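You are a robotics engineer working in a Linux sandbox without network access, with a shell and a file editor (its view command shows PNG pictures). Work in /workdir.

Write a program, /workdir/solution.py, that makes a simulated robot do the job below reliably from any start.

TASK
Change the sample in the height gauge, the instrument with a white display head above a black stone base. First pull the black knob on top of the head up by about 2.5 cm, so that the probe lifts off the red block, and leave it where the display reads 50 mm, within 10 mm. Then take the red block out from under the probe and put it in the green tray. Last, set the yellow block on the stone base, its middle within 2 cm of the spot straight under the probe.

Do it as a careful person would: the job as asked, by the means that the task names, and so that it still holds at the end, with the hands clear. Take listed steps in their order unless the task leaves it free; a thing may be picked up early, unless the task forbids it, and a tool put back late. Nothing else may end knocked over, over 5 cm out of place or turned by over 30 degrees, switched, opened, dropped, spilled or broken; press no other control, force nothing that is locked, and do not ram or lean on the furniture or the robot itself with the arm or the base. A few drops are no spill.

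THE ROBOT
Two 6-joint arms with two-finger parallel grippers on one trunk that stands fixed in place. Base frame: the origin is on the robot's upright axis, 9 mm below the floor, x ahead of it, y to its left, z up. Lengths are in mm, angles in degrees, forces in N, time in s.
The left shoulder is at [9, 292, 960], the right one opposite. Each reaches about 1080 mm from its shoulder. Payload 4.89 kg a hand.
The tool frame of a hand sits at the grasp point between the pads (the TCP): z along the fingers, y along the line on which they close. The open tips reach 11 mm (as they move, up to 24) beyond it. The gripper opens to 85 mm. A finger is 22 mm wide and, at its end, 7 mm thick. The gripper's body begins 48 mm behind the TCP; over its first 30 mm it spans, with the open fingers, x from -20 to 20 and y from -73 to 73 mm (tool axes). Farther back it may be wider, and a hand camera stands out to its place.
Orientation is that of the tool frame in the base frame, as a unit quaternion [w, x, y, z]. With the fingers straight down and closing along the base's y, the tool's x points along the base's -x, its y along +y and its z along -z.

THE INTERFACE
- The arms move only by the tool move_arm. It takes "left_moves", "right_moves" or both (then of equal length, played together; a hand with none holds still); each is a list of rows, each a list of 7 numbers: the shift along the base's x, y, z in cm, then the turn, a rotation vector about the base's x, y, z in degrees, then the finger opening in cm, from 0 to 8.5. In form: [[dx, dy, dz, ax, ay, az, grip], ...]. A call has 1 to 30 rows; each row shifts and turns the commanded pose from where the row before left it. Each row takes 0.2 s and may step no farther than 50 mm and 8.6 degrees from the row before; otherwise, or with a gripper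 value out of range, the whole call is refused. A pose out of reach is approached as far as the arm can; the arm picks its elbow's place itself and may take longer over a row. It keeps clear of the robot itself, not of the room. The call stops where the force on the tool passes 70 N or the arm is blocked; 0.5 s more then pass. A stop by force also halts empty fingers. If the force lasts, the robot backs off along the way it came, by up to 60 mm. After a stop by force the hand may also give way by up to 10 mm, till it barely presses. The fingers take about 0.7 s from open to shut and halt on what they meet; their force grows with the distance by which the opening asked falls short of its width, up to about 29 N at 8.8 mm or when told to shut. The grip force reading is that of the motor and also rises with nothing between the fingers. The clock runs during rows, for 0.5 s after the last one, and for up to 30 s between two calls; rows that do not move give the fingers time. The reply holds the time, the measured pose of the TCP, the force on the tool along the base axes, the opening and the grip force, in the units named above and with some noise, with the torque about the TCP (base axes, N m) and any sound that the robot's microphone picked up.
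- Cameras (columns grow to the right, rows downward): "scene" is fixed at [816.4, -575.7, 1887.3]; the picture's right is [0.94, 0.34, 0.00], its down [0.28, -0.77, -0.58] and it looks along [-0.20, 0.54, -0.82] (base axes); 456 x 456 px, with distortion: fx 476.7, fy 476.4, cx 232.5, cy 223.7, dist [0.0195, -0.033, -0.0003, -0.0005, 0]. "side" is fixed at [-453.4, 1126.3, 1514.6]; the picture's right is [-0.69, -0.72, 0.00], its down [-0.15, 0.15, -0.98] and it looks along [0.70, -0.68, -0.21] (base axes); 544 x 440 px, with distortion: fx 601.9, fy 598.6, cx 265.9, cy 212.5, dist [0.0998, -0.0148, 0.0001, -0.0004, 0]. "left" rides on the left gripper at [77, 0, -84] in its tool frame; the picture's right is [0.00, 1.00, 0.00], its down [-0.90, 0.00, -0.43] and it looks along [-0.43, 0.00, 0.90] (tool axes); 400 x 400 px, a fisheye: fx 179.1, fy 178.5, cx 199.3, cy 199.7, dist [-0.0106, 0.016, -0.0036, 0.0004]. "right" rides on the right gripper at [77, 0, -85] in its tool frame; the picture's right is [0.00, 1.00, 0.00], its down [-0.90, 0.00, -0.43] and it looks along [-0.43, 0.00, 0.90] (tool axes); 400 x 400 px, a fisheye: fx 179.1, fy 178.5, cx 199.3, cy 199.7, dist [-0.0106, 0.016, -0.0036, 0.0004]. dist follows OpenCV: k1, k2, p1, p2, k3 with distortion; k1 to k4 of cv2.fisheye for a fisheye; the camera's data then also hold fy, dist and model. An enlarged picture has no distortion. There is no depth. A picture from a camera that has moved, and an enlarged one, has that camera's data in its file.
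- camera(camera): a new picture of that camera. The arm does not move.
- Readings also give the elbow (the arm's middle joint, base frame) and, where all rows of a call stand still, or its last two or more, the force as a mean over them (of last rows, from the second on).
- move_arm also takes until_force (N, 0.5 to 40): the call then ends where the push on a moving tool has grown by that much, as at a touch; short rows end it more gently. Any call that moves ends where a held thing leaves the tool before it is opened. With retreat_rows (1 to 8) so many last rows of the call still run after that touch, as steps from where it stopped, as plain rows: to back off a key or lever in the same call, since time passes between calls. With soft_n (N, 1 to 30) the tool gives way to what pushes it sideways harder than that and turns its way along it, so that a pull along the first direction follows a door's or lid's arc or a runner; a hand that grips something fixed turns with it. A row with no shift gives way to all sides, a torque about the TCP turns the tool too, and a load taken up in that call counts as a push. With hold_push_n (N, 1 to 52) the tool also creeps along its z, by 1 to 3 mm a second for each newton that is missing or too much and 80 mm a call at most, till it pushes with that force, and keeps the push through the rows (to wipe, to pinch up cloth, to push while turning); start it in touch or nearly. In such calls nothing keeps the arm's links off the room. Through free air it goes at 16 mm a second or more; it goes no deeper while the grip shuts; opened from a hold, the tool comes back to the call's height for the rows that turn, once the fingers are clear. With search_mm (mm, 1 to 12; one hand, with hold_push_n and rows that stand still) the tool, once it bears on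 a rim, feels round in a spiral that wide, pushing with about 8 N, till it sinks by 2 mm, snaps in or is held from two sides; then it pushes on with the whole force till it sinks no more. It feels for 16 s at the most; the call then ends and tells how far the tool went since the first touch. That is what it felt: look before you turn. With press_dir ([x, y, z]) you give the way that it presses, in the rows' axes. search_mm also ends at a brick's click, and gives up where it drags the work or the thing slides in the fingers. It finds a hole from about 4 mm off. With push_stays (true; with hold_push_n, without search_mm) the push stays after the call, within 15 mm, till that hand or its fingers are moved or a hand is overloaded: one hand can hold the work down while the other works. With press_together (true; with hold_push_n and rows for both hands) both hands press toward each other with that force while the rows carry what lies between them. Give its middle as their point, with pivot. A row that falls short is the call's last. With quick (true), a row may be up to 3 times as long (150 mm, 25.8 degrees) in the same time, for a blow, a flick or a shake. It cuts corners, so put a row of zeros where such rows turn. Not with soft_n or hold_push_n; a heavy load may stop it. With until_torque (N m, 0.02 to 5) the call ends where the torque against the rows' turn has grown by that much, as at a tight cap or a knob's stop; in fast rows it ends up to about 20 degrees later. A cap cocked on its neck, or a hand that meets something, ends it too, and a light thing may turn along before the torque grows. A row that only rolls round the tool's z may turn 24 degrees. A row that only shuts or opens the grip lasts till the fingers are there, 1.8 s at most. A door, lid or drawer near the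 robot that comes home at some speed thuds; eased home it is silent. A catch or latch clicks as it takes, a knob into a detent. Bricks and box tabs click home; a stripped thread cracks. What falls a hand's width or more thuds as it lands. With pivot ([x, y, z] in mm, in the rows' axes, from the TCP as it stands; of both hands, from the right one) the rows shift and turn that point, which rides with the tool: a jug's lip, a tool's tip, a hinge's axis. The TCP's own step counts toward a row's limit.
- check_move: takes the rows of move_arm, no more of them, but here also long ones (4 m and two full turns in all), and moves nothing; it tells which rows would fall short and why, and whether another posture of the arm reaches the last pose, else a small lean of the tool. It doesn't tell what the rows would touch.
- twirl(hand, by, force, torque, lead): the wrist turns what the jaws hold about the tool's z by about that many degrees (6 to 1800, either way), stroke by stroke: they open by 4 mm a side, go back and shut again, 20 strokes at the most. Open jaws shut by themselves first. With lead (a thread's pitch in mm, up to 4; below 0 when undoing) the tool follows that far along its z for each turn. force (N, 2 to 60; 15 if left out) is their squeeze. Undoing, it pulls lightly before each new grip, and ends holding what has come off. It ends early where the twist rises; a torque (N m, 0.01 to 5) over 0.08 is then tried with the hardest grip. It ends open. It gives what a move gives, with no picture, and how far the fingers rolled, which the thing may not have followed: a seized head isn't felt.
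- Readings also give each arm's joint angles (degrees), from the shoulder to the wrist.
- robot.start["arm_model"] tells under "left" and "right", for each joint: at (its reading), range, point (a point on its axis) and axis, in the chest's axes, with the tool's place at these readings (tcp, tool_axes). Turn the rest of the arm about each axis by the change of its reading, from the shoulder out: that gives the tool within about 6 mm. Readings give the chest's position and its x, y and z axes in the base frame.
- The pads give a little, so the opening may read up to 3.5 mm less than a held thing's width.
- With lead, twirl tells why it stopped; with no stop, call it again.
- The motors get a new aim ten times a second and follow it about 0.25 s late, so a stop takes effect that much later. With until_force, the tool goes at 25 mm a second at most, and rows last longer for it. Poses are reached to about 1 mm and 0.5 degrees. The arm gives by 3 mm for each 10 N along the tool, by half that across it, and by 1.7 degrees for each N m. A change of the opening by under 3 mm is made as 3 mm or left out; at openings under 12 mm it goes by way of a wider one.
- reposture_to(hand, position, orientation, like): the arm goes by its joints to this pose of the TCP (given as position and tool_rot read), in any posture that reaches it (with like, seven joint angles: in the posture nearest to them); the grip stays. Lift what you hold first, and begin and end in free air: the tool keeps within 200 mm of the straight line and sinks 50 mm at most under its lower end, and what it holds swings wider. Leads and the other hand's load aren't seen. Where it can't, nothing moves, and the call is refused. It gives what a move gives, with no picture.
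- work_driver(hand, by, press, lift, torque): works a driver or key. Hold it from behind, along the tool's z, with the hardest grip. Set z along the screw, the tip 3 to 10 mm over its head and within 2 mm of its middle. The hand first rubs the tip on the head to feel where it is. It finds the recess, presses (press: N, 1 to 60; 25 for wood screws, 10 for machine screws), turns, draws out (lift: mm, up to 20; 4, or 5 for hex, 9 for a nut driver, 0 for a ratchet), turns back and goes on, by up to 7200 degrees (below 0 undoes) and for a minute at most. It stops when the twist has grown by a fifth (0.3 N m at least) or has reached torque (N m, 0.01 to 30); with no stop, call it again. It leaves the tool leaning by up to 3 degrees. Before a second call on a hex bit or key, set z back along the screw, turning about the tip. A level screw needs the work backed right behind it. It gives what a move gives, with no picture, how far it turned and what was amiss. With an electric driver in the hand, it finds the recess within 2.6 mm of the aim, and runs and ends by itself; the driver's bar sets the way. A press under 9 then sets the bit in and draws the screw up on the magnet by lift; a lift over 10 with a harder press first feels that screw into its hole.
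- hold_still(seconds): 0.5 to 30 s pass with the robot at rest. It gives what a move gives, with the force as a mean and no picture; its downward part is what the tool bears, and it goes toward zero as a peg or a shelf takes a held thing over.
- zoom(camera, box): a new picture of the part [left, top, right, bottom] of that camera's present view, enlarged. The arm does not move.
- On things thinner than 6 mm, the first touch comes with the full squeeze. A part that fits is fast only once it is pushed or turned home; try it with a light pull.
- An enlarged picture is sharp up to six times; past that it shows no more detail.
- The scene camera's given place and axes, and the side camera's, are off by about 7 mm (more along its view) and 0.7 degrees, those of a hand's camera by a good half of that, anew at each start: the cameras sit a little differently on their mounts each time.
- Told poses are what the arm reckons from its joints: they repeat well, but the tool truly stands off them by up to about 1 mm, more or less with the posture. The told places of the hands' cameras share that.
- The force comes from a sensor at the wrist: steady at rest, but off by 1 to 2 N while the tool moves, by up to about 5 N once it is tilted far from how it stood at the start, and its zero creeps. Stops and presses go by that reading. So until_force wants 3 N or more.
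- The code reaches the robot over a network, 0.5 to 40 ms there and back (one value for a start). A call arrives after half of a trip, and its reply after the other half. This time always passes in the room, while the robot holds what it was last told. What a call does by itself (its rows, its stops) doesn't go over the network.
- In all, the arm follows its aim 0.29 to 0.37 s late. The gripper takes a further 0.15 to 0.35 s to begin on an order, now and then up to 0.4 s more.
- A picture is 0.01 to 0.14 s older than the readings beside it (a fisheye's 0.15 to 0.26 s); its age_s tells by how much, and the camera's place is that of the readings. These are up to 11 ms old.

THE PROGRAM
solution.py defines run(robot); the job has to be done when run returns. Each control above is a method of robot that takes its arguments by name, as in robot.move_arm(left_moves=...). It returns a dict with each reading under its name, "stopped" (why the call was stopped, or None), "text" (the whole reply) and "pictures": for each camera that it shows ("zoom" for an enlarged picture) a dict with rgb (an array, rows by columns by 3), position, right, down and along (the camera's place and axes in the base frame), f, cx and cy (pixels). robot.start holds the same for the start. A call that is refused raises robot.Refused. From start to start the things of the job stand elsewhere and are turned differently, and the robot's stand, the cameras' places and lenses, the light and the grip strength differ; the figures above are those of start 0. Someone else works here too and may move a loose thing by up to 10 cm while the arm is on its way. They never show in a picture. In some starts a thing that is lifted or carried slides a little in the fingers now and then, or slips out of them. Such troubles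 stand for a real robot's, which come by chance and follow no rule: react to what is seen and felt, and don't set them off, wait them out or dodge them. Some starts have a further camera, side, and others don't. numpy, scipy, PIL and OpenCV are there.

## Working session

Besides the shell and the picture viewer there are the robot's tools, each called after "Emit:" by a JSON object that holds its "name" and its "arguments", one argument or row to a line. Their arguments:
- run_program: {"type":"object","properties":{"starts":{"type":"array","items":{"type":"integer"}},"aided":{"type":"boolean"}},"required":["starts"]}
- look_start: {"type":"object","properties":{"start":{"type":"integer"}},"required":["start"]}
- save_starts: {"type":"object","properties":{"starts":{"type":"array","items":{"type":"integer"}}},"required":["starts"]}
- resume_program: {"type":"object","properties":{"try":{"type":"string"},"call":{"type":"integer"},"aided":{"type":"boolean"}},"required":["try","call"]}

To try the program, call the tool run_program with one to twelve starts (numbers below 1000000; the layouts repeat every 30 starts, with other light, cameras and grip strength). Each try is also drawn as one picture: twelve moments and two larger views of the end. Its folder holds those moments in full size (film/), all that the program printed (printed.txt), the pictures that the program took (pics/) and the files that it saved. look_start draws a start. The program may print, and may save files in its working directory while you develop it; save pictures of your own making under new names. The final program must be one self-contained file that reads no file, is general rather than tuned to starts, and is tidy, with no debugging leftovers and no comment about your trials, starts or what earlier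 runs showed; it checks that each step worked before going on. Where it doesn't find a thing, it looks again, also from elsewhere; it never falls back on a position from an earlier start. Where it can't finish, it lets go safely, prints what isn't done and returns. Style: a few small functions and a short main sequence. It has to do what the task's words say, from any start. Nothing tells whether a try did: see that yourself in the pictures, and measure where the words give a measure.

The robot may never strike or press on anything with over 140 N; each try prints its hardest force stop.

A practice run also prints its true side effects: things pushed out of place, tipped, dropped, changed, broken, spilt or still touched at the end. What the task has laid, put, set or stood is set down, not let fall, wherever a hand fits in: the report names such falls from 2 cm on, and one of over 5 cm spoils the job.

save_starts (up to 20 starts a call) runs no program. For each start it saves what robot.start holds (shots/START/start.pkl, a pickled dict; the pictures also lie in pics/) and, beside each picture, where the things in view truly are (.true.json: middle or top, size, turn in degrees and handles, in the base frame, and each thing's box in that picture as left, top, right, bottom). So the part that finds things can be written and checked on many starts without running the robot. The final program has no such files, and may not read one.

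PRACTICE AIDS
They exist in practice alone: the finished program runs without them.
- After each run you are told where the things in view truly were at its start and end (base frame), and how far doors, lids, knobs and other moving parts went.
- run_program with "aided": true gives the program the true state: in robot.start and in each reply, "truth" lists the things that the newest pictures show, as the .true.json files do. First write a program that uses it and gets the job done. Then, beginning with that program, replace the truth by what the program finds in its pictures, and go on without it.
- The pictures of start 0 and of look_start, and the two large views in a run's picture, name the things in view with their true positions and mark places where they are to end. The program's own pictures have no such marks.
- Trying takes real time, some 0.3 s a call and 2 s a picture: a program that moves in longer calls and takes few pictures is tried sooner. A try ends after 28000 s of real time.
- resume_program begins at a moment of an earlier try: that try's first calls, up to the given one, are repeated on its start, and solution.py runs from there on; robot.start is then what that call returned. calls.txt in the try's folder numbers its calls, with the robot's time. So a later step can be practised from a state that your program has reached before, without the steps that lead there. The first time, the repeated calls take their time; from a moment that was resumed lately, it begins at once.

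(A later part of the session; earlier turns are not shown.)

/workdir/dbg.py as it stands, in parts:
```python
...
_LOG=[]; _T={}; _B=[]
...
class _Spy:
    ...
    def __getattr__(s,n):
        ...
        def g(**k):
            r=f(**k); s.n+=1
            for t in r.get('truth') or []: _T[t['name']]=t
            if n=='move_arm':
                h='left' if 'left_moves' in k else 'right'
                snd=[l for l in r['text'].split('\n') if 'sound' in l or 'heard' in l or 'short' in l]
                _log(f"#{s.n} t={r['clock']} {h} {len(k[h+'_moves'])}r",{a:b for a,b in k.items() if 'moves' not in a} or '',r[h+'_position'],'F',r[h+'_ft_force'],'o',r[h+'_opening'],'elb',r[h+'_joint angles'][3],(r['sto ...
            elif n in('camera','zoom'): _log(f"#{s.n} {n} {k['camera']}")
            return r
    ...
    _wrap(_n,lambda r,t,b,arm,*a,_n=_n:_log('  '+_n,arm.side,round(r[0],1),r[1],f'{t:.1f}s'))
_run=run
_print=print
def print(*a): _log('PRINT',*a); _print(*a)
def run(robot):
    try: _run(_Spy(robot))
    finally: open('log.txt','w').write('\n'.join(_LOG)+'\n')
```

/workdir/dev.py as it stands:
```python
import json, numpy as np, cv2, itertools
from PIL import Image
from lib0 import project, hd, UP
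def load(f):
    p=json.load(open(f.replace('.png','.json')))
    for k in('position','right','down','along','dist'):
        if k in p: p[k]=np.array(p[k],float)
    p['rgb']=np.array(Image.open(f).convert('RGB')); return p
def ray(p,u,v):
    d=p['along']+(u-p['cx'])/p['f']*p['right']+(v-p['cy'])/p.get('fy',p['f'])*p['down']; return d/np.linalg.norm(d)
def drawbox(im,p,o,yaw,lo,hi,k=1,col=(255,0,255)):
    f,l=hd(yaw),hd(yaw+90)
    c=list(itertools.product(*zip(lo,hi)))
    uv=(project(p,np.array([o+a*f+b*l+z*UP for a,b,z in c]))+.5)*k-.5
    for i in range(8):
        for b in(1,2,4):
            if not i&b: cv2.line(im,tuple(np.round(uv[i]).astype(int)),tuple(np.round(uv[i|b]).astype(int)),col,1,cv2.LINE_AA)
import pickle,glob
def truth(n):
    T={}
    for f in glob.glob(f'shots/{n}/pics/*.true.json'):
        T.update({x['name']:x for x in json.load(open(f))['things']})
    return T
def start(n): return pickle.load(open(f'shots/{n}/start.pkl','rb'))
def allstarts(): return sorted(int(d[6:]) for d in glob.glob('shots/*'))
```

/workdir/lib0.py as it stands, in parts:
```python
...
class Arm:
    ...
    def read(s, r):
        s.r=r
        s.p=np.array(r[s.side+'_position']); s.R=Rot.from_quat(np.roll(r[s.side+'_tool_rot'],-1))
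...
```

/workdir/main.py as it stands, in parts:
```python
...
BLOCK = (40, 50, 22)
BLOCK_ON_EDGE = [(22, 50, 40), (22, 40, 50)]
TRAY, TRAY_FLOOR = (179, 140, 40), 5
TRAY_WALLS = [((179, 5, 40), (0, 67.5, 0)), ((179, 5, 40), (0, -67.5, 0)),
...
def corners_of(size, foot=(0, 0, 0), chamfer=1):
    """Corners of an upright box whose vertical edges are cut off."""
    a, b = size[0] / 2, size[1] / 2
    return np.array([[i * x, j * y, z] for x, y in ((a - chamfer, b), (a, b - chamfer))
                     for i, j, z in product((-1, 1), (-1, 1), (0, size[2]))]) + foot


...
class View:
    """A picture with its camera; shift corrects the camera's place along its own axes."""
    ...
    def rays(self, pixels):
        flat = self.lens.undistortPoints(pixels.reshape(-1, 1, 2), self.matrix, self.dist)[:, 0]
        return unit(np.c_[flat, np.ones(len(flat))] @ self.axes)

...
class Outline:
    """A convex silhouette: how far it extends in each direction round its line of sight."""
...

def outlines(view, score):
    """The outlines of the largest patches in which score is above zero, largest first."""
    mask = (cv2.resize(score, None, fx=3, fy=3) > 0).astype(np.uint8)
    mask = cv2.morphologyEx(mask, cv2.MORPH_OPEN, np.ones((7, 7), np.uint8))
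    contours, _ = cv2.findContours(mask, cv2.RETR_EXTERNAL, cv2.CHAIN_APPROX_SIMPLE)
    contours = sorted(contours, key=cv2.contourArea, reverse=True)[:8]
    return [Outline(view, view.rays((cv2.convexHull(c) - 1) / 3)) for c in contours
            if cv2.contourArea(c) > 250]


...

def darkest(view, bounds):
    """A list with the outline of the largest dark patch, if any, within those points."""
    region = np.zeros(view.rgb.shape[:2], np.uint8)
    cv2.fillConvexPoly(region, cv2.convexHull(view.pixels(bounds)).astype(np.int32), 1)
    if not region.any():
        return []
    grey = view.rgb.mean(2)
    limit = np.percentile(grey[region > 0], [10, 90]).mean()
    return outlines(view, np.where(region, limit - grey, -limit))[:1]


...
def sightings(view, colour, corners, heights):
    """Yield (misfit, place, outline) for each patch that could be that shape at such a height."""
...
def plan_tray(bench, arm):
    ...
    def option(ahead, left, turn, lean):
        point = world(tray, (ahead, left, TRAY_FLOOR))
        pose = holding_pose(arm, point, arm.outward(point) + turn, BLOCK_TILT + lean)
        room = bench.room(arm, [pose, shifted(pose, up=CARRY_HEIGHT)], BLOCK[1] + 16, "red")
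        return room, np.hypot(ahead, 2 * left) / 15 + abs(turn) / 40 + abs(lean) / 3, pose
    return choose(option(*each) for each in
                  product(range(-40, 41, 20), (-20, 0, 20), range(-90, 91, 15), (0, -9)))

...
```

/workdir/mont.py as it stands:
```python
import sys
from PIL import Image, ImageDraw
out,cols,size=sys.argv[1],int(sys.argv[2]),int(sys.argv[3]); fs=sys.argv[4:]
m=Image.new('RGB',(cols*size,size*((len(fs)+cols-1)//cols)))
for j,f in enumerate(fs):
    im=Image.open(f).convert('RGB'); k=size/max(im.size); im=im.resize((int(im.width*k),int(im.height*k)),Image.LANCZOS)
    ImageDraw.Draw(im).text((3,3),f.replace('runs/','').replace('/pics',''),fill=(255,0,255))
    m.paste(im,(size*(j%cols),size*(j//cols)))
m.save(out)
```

```bash
cd /workdir && python3 - <<'E'
s=open('main.py').read()
a=s.index('def outlines(view, score):'); b=s.index('def darkest')
s=s[:a]+'''def trimmed_hull(contour):
    """The convex hull of a patch, without its thin offshoots."""
    x, y, width, height = cv2.boundingRect(contour)
    patch = np.zeros((height + 2, width + 2), np.uint8)
    cv2.fillPoly(patch, [contour], 1, offset=(1 - x, 1 - y))
    depth = cv2.distanceTransform(patch, cv2.DIST_L2, 5)
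    thin = 0.35 * depth.max()
    patch[cv2.distanceTransform(np.uint8(depth < thin), cv2.DIST_L2, 5) > 1.4 * thin] = 0
    return cv2.convexHull(cv2.findNonZero(patch)) + (x - 1, y - 1)


def outlines(view, score):
    """The outlines of the largest patches in which score is above zero, largest first."""
    mask = np.uint8(cv2.resize(score, None, fx=3, fy=3) > 0)
    mask = cv2.morphologyEx(mask, cv2.MORPH_OPEN, np.ones((7, 7), np.uint8))
    contours, _ = cv2.findContours(mask, cv2.RETR_EXTERNAL, cv2.CHAIN_APPROX_SIMPLE)
    contours = sorted(contours, key=cv2.contourArea, reverse=True)[:8]
    return [Outline(view, view.rays((trimmed_hull(contour) - 1) / 3)) for contour in contours
            if cv2.contourArea(contour) > 250]


def coloured(view, colour):
    """The outlines of the patches that have that colour, be it strong or washed out by glare."""
    r, g, b = np.moveaxis(cv2.GaussianBlur(view.rgb, (0, 0), 0.6), 2, 0)
    excess, levels = {"red": (r - np.maximum(g, b) - abs(g - b), (0.42, 0.2, 0.08)),
                      "yellow": (np.minimum(r, g) - b - abs(r - g) / 2, (0.42, 0.32, 0.24)),
                      "green": (g - np.maximum(r, b), (0.15, 0.08)),
                      "blue": (np.minimum(b - r, 5 * (b - g)), (0.14,))}[colour]
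    strength = excess / (np.max([r, g, b], 0) + 10)
    return [seen for level in levels for seen in outlines(view, strength - level)]


'''+s[b:]
open('main.py','w').write(s)
E
cat main.py dbg.py > solution.py
cat > t.py <<'E'
from dev import load
from main import *
import sys,time
np.set_printoptions(precision=1,suppress=True,linewidth=250)
p=load('runs/007_start0/pics/051_right.png'); v=View(p,(4.5,3,9))
t=time.time()
for m,pl,_ in sightings(v,'red',corners_of(BLOCK,chamfer=4),[859,894]): print(round(m,2),pl)
print(time.time()-t)
E
python3 t.py
```

```text
2.43 [874.6 116.2 859.   36.4]
4.56 [828.5 120.1 894.   73.7]
4.58 [882.4 112.6 859.   18.4]
1.35 [828.4 121.7 894.   -1.6]
6.68 [881.1 111.4 859.   18.6]
0.43 [827.9 122.  894.    0.3]
6.68 [776.1 356.5 859.  -46.1]
7.88 [1054.3  102.2  859.    84. ]
0.18044161796569824
```

Emit:
{"name": "run_program", "arguments": {
  "starts": [0],
  "aided": true
}}

```text
start 0: the program ran to its end; ended at 133 s after 96 calls; force stops 0; side effects: none; picture: runs/008_start0/film.png
truly, at the start (base frame, mm): height gauge probe middle [829.0, 122.0, 1072.0], slid to 46.4 (shut 0.0, open 70.0); test block middle [829.0, 122.0, 905.0], turned -89.0 degrees; finished parts tray middle [962.0, -131.0, 879.0], turned -9.0 degrees; marked drilling block middle [757.0, -19.0, 870.0], turned 30.0 degrees; height gauge anvil top [829.0, 122.0, 894.0], turned -89.0 degrees
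truly, at the end (base frame, mm): height gauge probe middle [829.0, 122.0, 1098.0], slid to 20.5 (shut 0.0, open 70.0); test block middle [963.0, -125.0, 874.0], turned -12.0 degrees; finished parts tray middle [962.0, -131.0, 879.0], turned -9.0 degrees; marked drilling block middle [832.0, 122.0, 905.0], turned 0.0 degrees; height gauge anvil top [829.0, 122.0, 894.0], turned -89.0 degrees
truly, parts that move: height gauge probe slides from 0 (shut) to 70 (open) mm: 46.4 at the start, 20.4 to 46.5 on the way, 20.5 at the end; test bars drawer slides from 0 (shut) to 340 (open) mm: 0 at the start, 0 to 0 on the way, 0 at the end; height gauge zero button slides from 0 (shut) to 3 (open) mm: -0 at the start, -0 to -0 on the way, -0 at the end; bend tester lever turns from 0 (shut) to 70 (open) degrees: -0 at the start, -0 to -0 on the way, -0 at the end; bench vice jaw slides from 0 (shut) to 45 (open) mm: 0 at the start, 0 to 0 on the way, 0 at the end; nozzles drawer slides from 0 (shut) to 340 (open) mm: 0 at the start, 0 to 0 on the way, 0 at the end; bench vice handle turns from 0 (shut) to 360 (open) degrees: 0 at the start, 0 to 0 on the way, 0 at the end
The display reads 49.5
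```

```bash
cd /workdir && sed -n '52,200p' runs/008_start0/log.txt | grep -v 'camera' | cut -c1-200
```

```text
  spot red True [832.4 122.1 894.6  -1.7] (40, 50, 22) ERR [ 3.4  0.1  0.6 -2.7] 1.0s
  plan_grasp left 16 [823.4 122.4 921.6  -1.7  42. ] 0.0s
  plan_tray left 2.0 [ 917.4 -125.1  891.6   -2.2   42. ] 0.3s
  plan_grasp right 16 [823.4 122.4 921.6  -1.7  42. ] 0.0s
  plan_tray right 16 [ 963.8 -141.4  891.6   77.6   42. ] 0.4s
  plan_grasp right 16 [823.4 122.4 921.6  -1.7  42. ] 0.0s
#42 t=55.8 right 5r  [773.3, 124.2, 977.2] F [0.6, 2.7, -1.7] o 85.1 elb 62.4  
  spot red True [827.4 121.9 894.6  -0.1] (40, 50, 22) ERR [-1.6 -0.1  0.6 -1.1] 0.7s
  plan_grasp right 16 [818.4 121.9 921.6  -0.1  42. ] 0.0s
#45 t=58.3 right 1r  [771.5, 123.5, 977.1] F [0.8, 2.6, -2.3] o 85.1 elb 63.4  
#46 t=59.1 right 1r  [767.8, 121.7, 977.5] F [0.7, 2.3, -2.5] o 85.1 elb 64.3  
#47 t=62.7 right 3r {'until_force': 8} [818.4, 121.6, 921.7] F [0.5, 2.5, -1.6] o 85.1 elb 56.8  
#48 t=65.5 right 7r  [818.4, 121.5, 921.8] F [0.3, 2.4, -1.7] o 50.0 elb 56.8  
#49 t=66.5 right 2r  [818.3, 121.9, 928.9] F [0.7, 2.5, -2.6] o 50.0 elb 56.3  
#50 t=68.1 right 5r  [763.5, 121.8, 941.3] F [0.7, 2.2, -2.0] o 50.0 elb 67.0  
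  plan_tray right 16 [ 963.8 -141.4  891.6   77.6   42. ] 0.3s
#51 t=72.5 right 17r  [964.3, -141.0, 941.2] F [0.1, 1.2, -0.4] o 50.0 elb 33.0  
  spot green True [ 962.6 -126.   859.6  -10. ] (179, 140, 40) ERR [ 0.6  5.   0.6 -1. ] 0.1s
  plan_tray right 16 [ 960.7 -134.8  891.6   78.    42. ] 0.3s
#54 t=74.9 right 1r  [960.5, -134.7, 940.6] F [0.2, 0.5, -1.1] o 50.0 elb 34.7  
  spot green True [ 962.6 -126.4  859.6   -9.6] (179, 140, 40) ERR [ 0.6  4.6  0.6 -0.6] 0.1s
  plan_tray right 16 [ 960.7 -135.2  891.6   78.    42. ] 0.3s
#57 t=77.2 right 1r  [960.5, -134.8, 941.1] F [0.4, 0.4, -0.9] o 50.0 elb 34.6  
#58 t=81.4 right 20r {'until_force': 5} [960.8, -135.0, 895.3] F [0.2, 0.5, 0.8] o 50.0 elb 37.0 stopped in row 18 (right hand): the force on the tool changed by as much as was asked; the 
#59 t=84.0 right 7r  [960.8, -135.0, 895.2] F [0.0, 0.5, -0.4] o 65.9 elb 37.0  
#60 t=85.0 right 2r  [960.9, -135.0, 898.8] F [0.0, 0.7, 0.2] o 65.9 elb 37.6  
#61 t=86.4 right 4r  [954.7, -161.3, 928.9] F [0.4, 1.2, -0.1] o 65.9 elb 39.0  
#62 t=87.6 right 3r  [948.6, -190.8, 1018.6] F [0.4, 0.7, -0.7] o 65.9 elb 34.4  
#63 t=90.2 right 7r  [948.5, -190.8, 1018.8] F [0.0, 1.0, -0.6] o 84.7 elb 34.4  
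  spot green True [ 963.7 -127.6  859.6   -9.4] (179, 140, 40) ERR [ 1.7  3.4  0.6 -0.4] 0.1s
  spot red True [ 964.8 -121.4  864.6   78.6] (40, 50, 22) ERR [1.8 3.6 1.6 0.6] 0.6s
  spot yellow True [759.9 -16.3 859.6 -63. ] (40, 50, 22) ERR [ 2.9  2.7  0.6 -3. ] 0.6s
  plan_grasp left 16 [751.9 -20.3 886.6  27.   42. ] 0.0s
  plan_stone left 16 [822.5 121.9 921.6   0.7  42. ] 0.0s
  plan_grasp right 16 [751.9 -20.3 886.6  27.   42. ] 0.0s
  plan_stone right 16 [822.5 121.9 921.6   0.7  42. ] 0.0s
  plan_grasp right 16 [751.9 -20.3 886.6  27.   42. ] 0.0s
#70 t=97.5 right 11r  [707.7, -43.0, 942.5] F [0.9, 1.8, -1.5] o 84.7 elb 103.7  
  spot yellow True [757.3 -18.3 859.6 -57.7] (40, 50, 22) ERR [0.3 0.7 0.6 2.3] 0.5s
  plan_grasp right 16 [749.7 -23.1 886.6  32.3  42. ] 0.0s
#73 t=100.0 right 2r  [707.1, -49.9, 943.0] F [1.0, 2.5, -1.4] o 84.7 elb 104.2  
#74 t=103.6 right 3r {'until_force': 8} [749.8, -22.9, 886.3] F [0.4, 2.4, -1.5] o 84.7 elb 96.2  
#75 t=106.4 right 7r  [749.7, -23.0, 886.4] F [0.5, 2.4, -1.7] o 40.0 elb 96.3  
#76 t=108.2 right 6r  [749.5, -23.2, 939.8] F [1.0, 1.9, -1.7] o 40.0 elb 95.0  
  plan_stone right 16 [822.5 121.9 921.6   0.7  42. ] 0.0s
#77 t=110.5 right 8r  [767.7, 120.7, 940.7] F [0.3, 2.2, -1.6] o 40.0 elb 66.8  
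#78 t=112.1 right 5r  [822.0, 121.5, 932.0] F [-3.0, 2.5, -0.5] o 40.0 elb 56.2  
#79 t=114.0 right 7r {'until_force': 5} [823.5, 121.6, 921.3] F [0.6, 3.0, -1.4] o 40.0 elb 56.2 stopped in row 7 (right hand): the force on the tool changed by as much as was asked; the  
#80 t=116.4 right 7r  [823.5, 121.6, 921.4] F [0.8, 2.7, -1.8] o 55.9 elb 56.2  
#81 t=117.4 right 2r  [823.2, 121.7, 925.7] F [0.5, 2.4, -2.0] o 55.9 elb 55.9  
#82 t=118.9 right 4r  [796.8, 121.1, 955.2] F [1.0, 2.7, -2.8] o 55.9 elb 60.6  
#83 t=119.9 right 2r  [762.6, 121.2, 991.9] F [1.0, 2.3, -2.5] o 55.9 elb 65.4  
#84 t=122.5 right 7r  [762.5, 121.2, 992.1] F [0.5, 2.9, -2.2] o 84.7 elb 65.5  
  spot yellow True [831.3 122.  894.6  90.9] (40, 50, 22) ERR [-0.7 -0.   0.6  0.9] 0.6s
  plan_gauge_view right 16 [ 706.4   86.7 1124.6   15.7   45. ] 0.0s
#87 t=125.4 right 3r  [735.0, 103.2, 1058.4] F [0.7, 2.5, -2.4] o 84.7 elb 72.5  
#88 t=126.8 right 3r  [706.5, 87.4, 1124.4] F [0.8, 2.8, -2.4] o 84.7 elb 77.0  
#91 zoom right
  read_display 49.5 0.0s
  plan_gauge_view right 16 [ 706.4   86.7 1124.6   15.7   45. ] 0.0s
#92 t=128.7 right 1r  [729.9, 92.9, 1124.8] F [-0.5, 2.6, -1.8] o 84.7 elb 72.3  
#95 zoom right
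  read_display 49.5 0.0s
  gauge [832.  122.  894.7   0.7] ERR [ 3.  -0.   0.7 -0.3] reading 49.5 49.5
PRINT The display reads 49.5
#96 t=133.3 right 14r  [352.1, -161.1, 1303.1] F [-0.1, -0.6, 0.0] o 84.7 elb 76.5  
```

View /workdir/runs/008_start0/film.png

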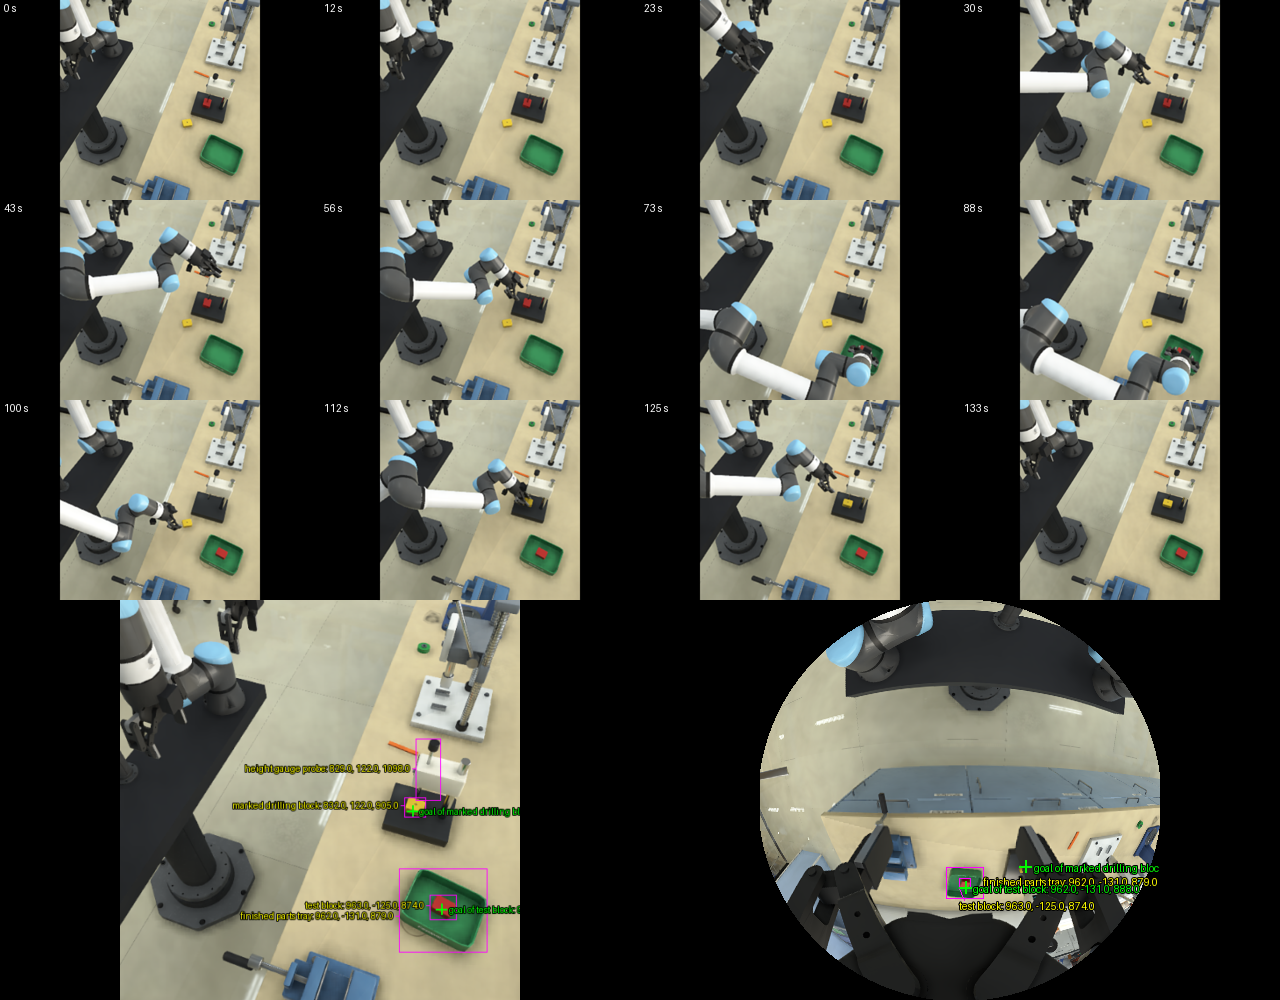

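```bash
cd /workdir && ls runs/008_start0/pics | grep png | tr '\n' ' '; python3 mont.py /tmp/m.png 3 480 $(ls runs/008_start0/pics/*.png | sed -n '18,26p'); sed -n '55,60p' runs/008_start0/calls.txt | cut -c1-400; ls runs/008_start0
```

```text
000_left.png 000_right.png 000_scene.png 000_side.png 003_left.png 007_left.png 011_right.png 015_right.png 021_left.png 026_right.png 027_scene.png 031_right.png 032_zoom.png 044_right.png 045_zoom.png 047_right.png 049_right.png 053_right.png 065_right.png 068_right.png 079_right.png 081_right.png 084_right.png 087_right.png 105_right.png 110_right.png 111_zoom.png 114_right.png 115_zoom.png 55 75.9 s hold_still
56 75.9 s camera
57 77.2 s move_arm
58 81.4 s move_arm
59 84.0 s move_arm
60 85.0 s move_arm
calls.txt
film
film.png
log.txt
pics
printed.txt
solution.py
```

View /tmp/m.png

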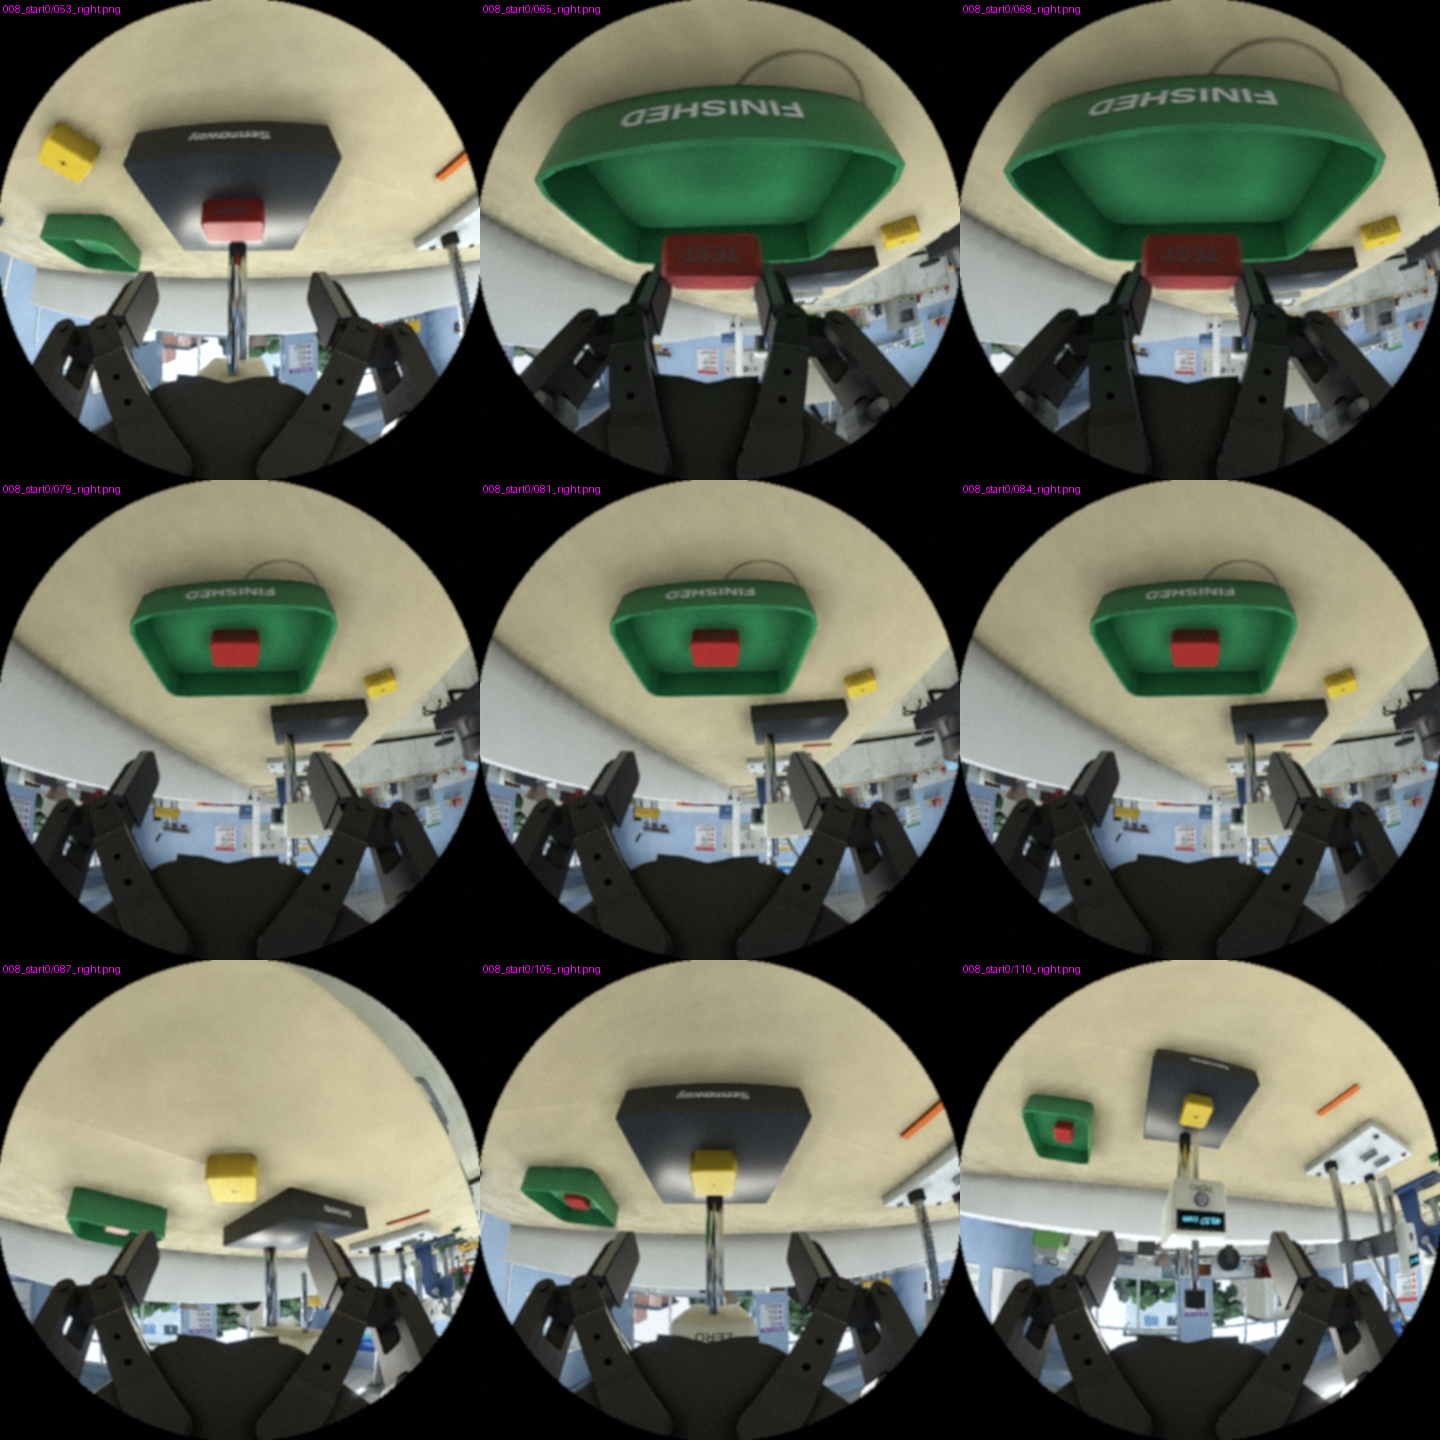

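```bash
cd /workdir && python3 - <<'E'
s=open('dbg.py').read()
s=s.replace('''            for t in r.get('truth') or []: _T[t['name']]=t
''','''            ch=[]
            for t in r.get('truth') or []:
                o=_T.get(t['name']); _T[t['name']]=t
                if o and 'centre' in t and t['name'] in('test block','marked drilling block','finished parts tray') and (o['centre']!=t['centre'] or o['yaw']!=t['yaw']): ch.append(f"   ~ {t['name'][:4]} {t['centre']} {t['yaw']} {t.get('foot_top_z')}")
            if n in('camera','zoom'): _P.append(dict(n=s.n,kind=n,cam=k['camera'],pic=list(r['pictures'].values())[0],T=dict(_T),shift={a.side:a.camera_shift for a in _B[0].arms}.get(k['camera'],np.zeros(3)),gauge=_B[0].gauge,things={c:tuple(v) for c,v in _B[0].things.items()},pose=_B[0].arm and _B[0].arm.pose,held=bool(_B[0].arm and _B[0].arm.held)))
''')
s=s.replace('''            return r
        return g
def _wrap''','''            _LOG.extend(ch)
            return r
        return g
def _wrap''')
s=s.replace("_B=[]","_B=[]; _P=[]")
s=s.replace("_run=run","_wrap('__init__',lambda r,t,b,*a:_B.append(b),Bench)\n_run=run")
s=s.replace("finally: open('log.txt','w').write('\\n'.join(_LOG)+'\\n')","finally: open('log.txt','w').write('\\n'.join(_LOG)+'\\n'); _pk.dump(_P,open('views.pkl','wb'))")
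open('dbg.py','w').write(s)
s=open('main.py').read()
s=s.replace("TRAY, TRAY_FLOOR = (179, 140, 40), 5","TRAY, TRAY_FLOOR = (179, 140, 40), 4")
open('main.py','w').write(s)
E
cat main.py dbg.py > solution.py; df -h . | tail -1
```

```text
/dev/vda        252G  1.7G   80G   3% /
```

Emit:
{"name": "run_program", "arguments": {
  "starts": [1,2,3,4,5,6],
  "aided": true
}}

```text
start 1: the program crashed; ended at 114 s after 83 calls; force stops 0; side effects: none; picture: runs/009_start1/film.png
truly, at the start (base frame, mm): height gauge probe middle [741.0, 240.0, 1065.0], slid to 46.4 (shut 0.0, open 70.0); test block middle [741.0, 240.0, 898.0], turned -84.0 degrees; finished parts tray middle [730.0, -71.0, 872.0], turned 3.0 degrees; marked drilling block middle [643.0, 42.0, 863.0], turned 113.0 degrees; height gauge anvil top [741.0, 240.0, 887.0], turned -84.0 degrees; height gauge zero button middle [713.0, 237.0, 1048.0], slid to -0.0 (shut 0.0, open 3.0)
truly, at the end (base frame, mm): height gauge probe middle [741.0, 240.0, 1090.0], slid to 21.6 (shut 0.0, open 70.0); test block middle [732.0, -78.0, 867.0], turned -157.0 degrees; finished parts tray middle [730.0, -71.0, 872.0], turned 3.0 degrees; marked drilling block middle [743.0, 38.0, 863.0], turned 112.0 degrees; height gauge anvil top [741.0, 240.0, 887.0], turned -84.0 degrees; height gauge zero button middle [713.0, 237.0, 1048.0], slid to -0.0 (shut 0.0, open 3.0)
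truly, parts that move: height gauge probe slides from 0 (shut) to 70 (open) mm: 46.4 at the start, 21.5 to 46.6 on the way, 21.6 at the end; height gauge zero button slides from 0 (shut) to 3 (open) mm: -0 at the start, -0 to -0 on the way, -0 at the end; test bars drawer slides from 0 (shut) to 340 (open) mm: 0 at the start, 0 to 0 on the way, 0 at the end; bend tester lever turns from 0 (shut) to 70 (open) degrees: -0 at the start, -0 to -0 on the way, -0 at the end; bend tester zero button slides from 0 (shut) to 3 (open) mm: -0 at the start, -0 to -0 on the way, -0 at the end; bench vice jaw slides from 0 (shut) to 45 (open) mm: 0 at the start, 0 to 0 on the way, 0 at the end; bench vice handle turns from 0 (shut) to 360 (open) degrees: 0 at the start, 0 to 0 on the way, 0 at the end; nozzles drawer slides from 0 (shut) to 340 (open) mm: 0 at the start, 0 to 0 on the way, 0 at the end
Trying again: the yellow thing is out of reach or hemmed in
Trying again: the yellow thing is out of reach or hemmed in
Trying again: the yellow thing is out of reach or hemmed in
Trying again: the yellow thing is out of reach or hemmed in
Trying again: the yellow thing is out of reach or hemmed in
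Trying again: the yellow thing is out of reach or hemmed in
Trying again: the yellow thing is out of reach or hemmed in
Trying again: the yellow thing is out of reach or hemmed in
Traceback (most recent call last):
  File "solution.py", line 871, in run
    try: _run(_Spy(robot))
         ~~~~^^^^^^^^^^^^^
  File "solution.py", line 819, in run
    persist(bench, yellow_under_probe)
    ~~~~~~~^^^^^^^^^^^^^^^^^^^^^^^^^^^
  File "solution.py", line 807, in persist
    raise Trouble(last)
<run_path>.Trouble: the yellow thing is out of reach or hemmed in

start 2: the program crashed; ended at 161 s after 119 calls; force stops 0; side effects: none; picture: runs/009_start2/film.png
truly, at the start (base frame, mm): height gauge probe middle [1065.0, 533.0, 1068.0], slid to 46.4 (shut 0.0, open 70.0); test block middle [1065.0, 533.0, 900.0], turned -131.0 degrees; finished parts tray middle [967.0, 106.0, 874.0], turned 0.0 degrees; marked drilling block middle [918.0, 408.0, 865.0], turned -52.0 degrees; height gauge anvil top [1065.0, 533.0, 889.0], turned -131.0 degrees; bench vice handle middle [601.0, 323.0, 899.0], turned to 0.0 degrees (shut 0.0, open 360.0)
truly, at the end (base frame, mm): height gauge probe middle [1066.0, 533.0, 1093.0], slid to 20.7 (shut 0.0, open 70.0); test block middle [971.0, 96.0, 869.0], turned -170.0 degrees; finished parts tray middle [967.0, 106.0, 874.0], turned 0.0 degrees; marked drilling block middle [1068.0, 534.0, 900.0], turned -25.0 degrees; height gauge anvil top [1066.0, 533.0, 889.0], turned -131.0 degrees; height gauge zero button middle [1045.0, 551.0, 1050.0], slid to -0.0 (shut 0.0, open 3.0); height gauge middle [1081.0, 520.0, 991.0], turned -131.0 degrees; test bar middle [1162.0, 767.0, 857.0], turned -51.0 degrees
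truly, parts that move: height gauge probe slides from 0 (shut) to 70 (open) mm: 46.4 at the start, 20.6 to 46.4 on the way, 20.7 at the end; bench vice handle turns from 0 (shut) to 360 (open) degrees: 0 at the start, 0 to 0 on the way, 0 at the end; height gauge zero button slides from 0 (shut) to 3 (open) mm: -0 at the start, -0 to -0 on the way, -0 at the end; test bars drawer slides from 0 (shut) to 340 (open) mm: 0 at the start, 0 to 0 on the way, 0 at the end; bench vice jaw slides from 0 (shut) to 45 (open) mm: 0 at the start, 0 to 0 on the way, 0 at the end; nozzles drawer slides from 0 (shut) to 340 (open) mm: 0 at the start, 0 to 0 on the way, 0 at the end
Traceback (most recent call last):
  File "solution.py", line 871, in run
    try: _run(_Spy(robot))
         ~~~~^^^^^^^^^^^^^
  File "solution.py", line 820, in run
    print("The display reads", inspect_gauge(bench))
                               ~~~~~~~~~~~~~^^^^^^^
  File "solution.py", line 856, in g
    t=_tm.process_time(); r=f(*a,**k); after(r,_tm.process_time()-t,*a); return r
                            ~^^^^^^^^
  File "solution.py", line 691, in inspect_gauge
    raise Trouble("the gauge's display can't be read")
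<run_path>.Trouble: the gauge's display can't be read

start 3: the program ran to its end; ended at 138 s after 91 calls; force stops 0; side effects: none; picture: runs/009_start3/film.png
truly, at the start (base frame, mm): height gauge probe middle [844.0, 42.0, 1054.0], slid to 46.4 (shut 0.0, open 70.0); test block middle [844.0, 42.0, 886.0], turned -93.0 degrees; finished parts tray middle [961.0, -275.0, 860.0], turned 152.0 degrees; marked drilling block middle [759.0, -170.0, 851.0], turned 179.0 degrees; height gauge anvil top [844.0, 42.0, 875.0], turned -93.0 degrees
truly, at the end (base frame, mm): height gauge probe middle [844.0, 42.0, 1080.0], slid to 20.1 (shut 0.0, open 70.0); test block middle [965.0, -268.0, 855.0], turned -20.0 degrees; finished parts tray middle [961.0, -275.0, 860.0], turned 152.0 degrees; marked drilling block middle [844.0, 42.0, 886.0], turned 178.0 degrees; height gauge anvil top [844.0, 42.0, 875.0], turned -93.0 degrees
truly, parts that move: height gauge probe slides from 0 (shut) to 70 (open) mm: 46.4 at the start, 20 to 46.6 on the way, 20.1 at the end; height gauge zero button slides from 0 (shut) to 3 (open) mm: -0 at the start, -0 to -0 on the way, -0 at the end; bend tester lever turns from 0 (shut) to 70 (open) degrees: -0 at the start, -0 to -0 on the way, -0 at the end; test bars drawer slides from 0 (shut) to 340 (open) mm: 0 at the start, 0 to 0 on the way, 0 at the end; bench vice jaw slides from 0 (shut) to 45 (open) mm: 0 at the start, 0 to 0 on the way, 0 at the end; nozzles drawer slides from 0 (shut) to 340 (open) mm: 0 at the start, 0 to 0 on the way, 0 at the end; bench vice handle turns from 0 (shut) to 360 (open) degrees: 0 at the start, 0 to 0 on the way, 0 at the end
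The display reads 49.8

start 4: the program crashed; ended at 179 s after 123 calls; force stops 0; side effects: none; picture: runs/009_start4/film.png
truly, at the start (base frame, mm): height gauge probe middle [733.0, 290.0, 1073.0], slid to 46.4 (shut 0.0, open 70.0); test block middle [733.0, 290.0, 906.0], turned -87.0 degrees; finished parts tray middle [1020.0, -18.0, 880.0], turned 127.0 degrees; marked drilling block middle [644.0, 5.0, 871.0], turned 59.0 degrees; height gauge anvil top [733.0, 290.0, 895.0], turned -87.0 degrees; height gauge zero button middle [705.0, 289.0, 1056.0], slid to -0.0 (shut 0.0, open 3.0)
truly, at the end (base frame, mm): height gauge probe middle [733.0, 290.0, 1100.0], slid to 20.1 (shut 0.0, open 70.0); test block middle [1033.0, -9.0, 875.0], turned -53.0 degrees; finished parts tray middle [1020.0, -18.0, 880.0], turned 127.0 degrees; marked drilling block middle [737.0, 290.0, 906.0], turned 94.0 degrees; height gauge anvil top [733.0, 290.0, 895.0], turned -87.0 degrees; height gauge zero button middle [705.0, 289.0, 1056.0], slid to -0.0 (shut 0.0, open 3.0); height gauge middle [753.0, 292.0, 997.0], turned -87.0 degrees; test bar middle [639.0, 525.0, 863.0], turned -7.0 degrees
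truly, parts that move: height gauge probe slides from 0 (shut) to 70 (open) mm: 46.4 at the start, 20.1 to 46.4 on the way, 20.1 at the end; height gauge zero button slides from 0 (shut) to 3 (open) mm: -0 at the start, -0 to -0 on the way, -0 at the end; bend tester lever turns from 0 (shut) to 70 (open) degrees: -0 at the start, -0 to -0 on the way, -0 at the end; test bars drawer slides from 0 (shut) to 340 (open) mm: 0 at the start, 0 to 0 on the way, 0 at the end; bend tester zero button slides from 0 (shut) to 3 (open) mm: -0 at the start, -0 to -0 on the way, -0 at the end; bend tester ram slides from 0 (shut) to 50 (open) mm: -0 at the start, -0 to -0 on the way, -0 at the end; bench vice jaw slides from 0 (shut) to 45 (open) mm: 0 at the start, 0 to 0 on the way, 0 at the end; bench vice handle turns from 0 (shut) to 360 (open) degrees: 0 at the start, 0 to 0 on the way, 0 at the end
Trying again: the block slipped out of the fingers
Traceback (most recent call last):
  File "solution.py", line 871, in run
    try: _run(_Spy(robot))
         ~~~~^^^^^^^^^^^^^
  File "solution.py", line 820, in run
    print("The display reads", inspect_gauge(bench))
                               ~~~~~~~~~~~~~^^^^^^^
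  File "solution.py", line 856, in g
    t=_tm.process_time(); r=f(*a,**k); after(r,_tm.process_time()-t,*a); return r
                            ~^^^^^^^^
  File "solution.py", line 691, in inspect_gauge
    raise Trouble("the gauge's display can't be read")
<run_path>.Trouble: the gauge's display can't be read

start 5: the program ran to its end; ended at 159 s after 108 calls; force stops 0; side effects: none; picture: runs/009_start5/film.png
truly, at the start (base frame, mm): height gauge probe middle [878.0, 96.0, 1070.0], slid to 46.4 (shut 0.0, open 70.0); test block middle [878.0, 96.0, 902.0], turned -91.0 degrees; finished parts tray middle [907.0, -213.0, 876.0], turned 137.0 degrees; marked drilling block middle [732.0, -84.0, 867.0], turned 34.0 degrees; height gauge anvil top [878.0, 96.0, 891.0], turned -91.0 degrees
truly, at the end (base frame, mm): height gauge probe middle [878.0, 96.0, 1096.0], slid to 20.7 (shut 0.0, open 70.0); test block middle [913.0, -205.0, 871.0], turned -46.0 degrees; finished parts tray middle [907.0, -213.0, 876.0], turned 137.0 degrees; marked drilling block middle [878.0, 97.0, 902.0], turned 0.0 degrees; height gauge anvil top [878.0, 96.0, 891.0], turned -91.0 degrees
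truly, parts that move: height gauge probe slides from 0 (shut) to 70 (open) mm: 46.4 at the start, 20.6 to 46.4 on the way, 20.7 at the end; test bars drawer slides from 0 (shut) to 340 (open) mm: 0 at the start, 0 to 0 on the way, 0 at the end; bend tester lever turns from 0 (shut) to 70 (open) degrees: -0 at the start, -0 to -0 on the way, -0 at the end; height gauge zero button slides from 0 (shut) to 3 (open) mm: -0 at the start, -0 to -0 on the way, -0 at the end; bench vice jaw slides from 0 (shut) to 45 (open) mm: 0 at the start, 0 to 0 on the way, 0 at the end; nozzles drawer slides from 0 (shut) to 340 (open) mm: 0 at the start, 0 to 0 on the way, 0 at the end; bench vice handle turns from 0 (shut) to 360 (open) degrees: 0 at the start, 0 to 0 on the way, 0 at the end
Trying again: the fingers missed the red block
The display reads 49.2

start 6: the program crashed; ended at 148 s after 118 calls; force stops 0; side effects: none; picture: runs/009_start6/film.png
truly, at the start (base frame, mm): height gauge probe middle [844.0, -251.0, 1068.0], slid to 46.4 (shut 0.0, open 70.0); test block middle [844.0, -251.0, 901.0], turned -133.0 degrees; finished parts tray middle [910.0, -587.0, 875.0], turned -131.0 degrees; marked drilling block middle [636.0, -311.0, 866.0], turned 51.0 degrees; height gauge anvil top [844.0, -251.0, 890.0], turned -133.0 degrees
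truly, at the end (base frame, mm): height gauge probe middle [844.0, -251.0, 1094.0], slid to 20.5 (shut 0.0, open 70.0); test block middle [916.0, -592.0, 870.0], turned -133.0 degrees; finished parts tray middle [910.0, -587.0, 875.0], turned -131.0 degrees; marked drilling block middle [847.0, -254.0, 901.0], turned 46.0 degrees; height gauge anvil top [844.0, -251.0, 890.0], turned -133.0 degrees; height gauge zero button middle [824.0, -232.0, 1051.0], slid to -0.0 (shut 0.0, open 3.0); height gauge middle [859.0, -264.0, 992.0], turned -133.0 degrees; test bar middle [949.0, -21.0, 858.0], turned -53.0 degrees; test bars drawer middle [957.0, -206.0, 717.0], slid to 0.0 (shut 0.0, open 340.0)
truly, parts that move: height gauge probe slides from 0 (shut) to 70 (open) mm: 46.4 at the start, 20.4 to 46.4 on the way, 20.5 at the end; height gauge zero button slides from 0 (shut) to 3 (open) mm: -0 at the start, -0 to -0 on the way, -0 at the end; bend tester lever turns from 0 (shut) to 70 (open) degrees: -0 at the start, -0 to -0 on the way, -0 at the end; test bars drawer slides from 0 (shut) to 340 (open) mm: 0 at the start, 0 to 0 on the way, 0 at the end; bench vice jaw slides from 0 (shut) to 45 (open) mm: 0 at the start, 0 to 0 on the way, 0 at the end; nozzles drawer slides from 0 (shut) to 340 (open) mm: 0 at the start, 0 to 0 on the way, 0 at the end; bench vice handle turns from 0 (shut) to 360 (open) degrees: 0 at the start, 0 to 0 on the way, 0 at the end
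Trying again: the yellow thing is out of reach or hemmed in
Trying again: the yellow thing is out of reach or hemmed in
Traceback (most recent call last):
  File "solution.py", line 871, in run
    try: _run(_Spy(robot))
         ~~~~^^^^^^^^^^^^^
  File "solution.py", line 820, in run
    print("The display reads", inspect_gauge(bench))
                               ~~~~~~~~~~~~~^^^^^^^
  File "solution.py", line 856, in g
    t=_tm.process_time(); r=f(*a,**k); after(r,_tm.process_time()-t,*a); return r
                            ~^^^^^^^^
  File "solution.py", line 691, in inspect_gauge
    raise Trouble("the gauge's display can't be read")
<run_path>.Trouble: the gauge's display can't be read
```

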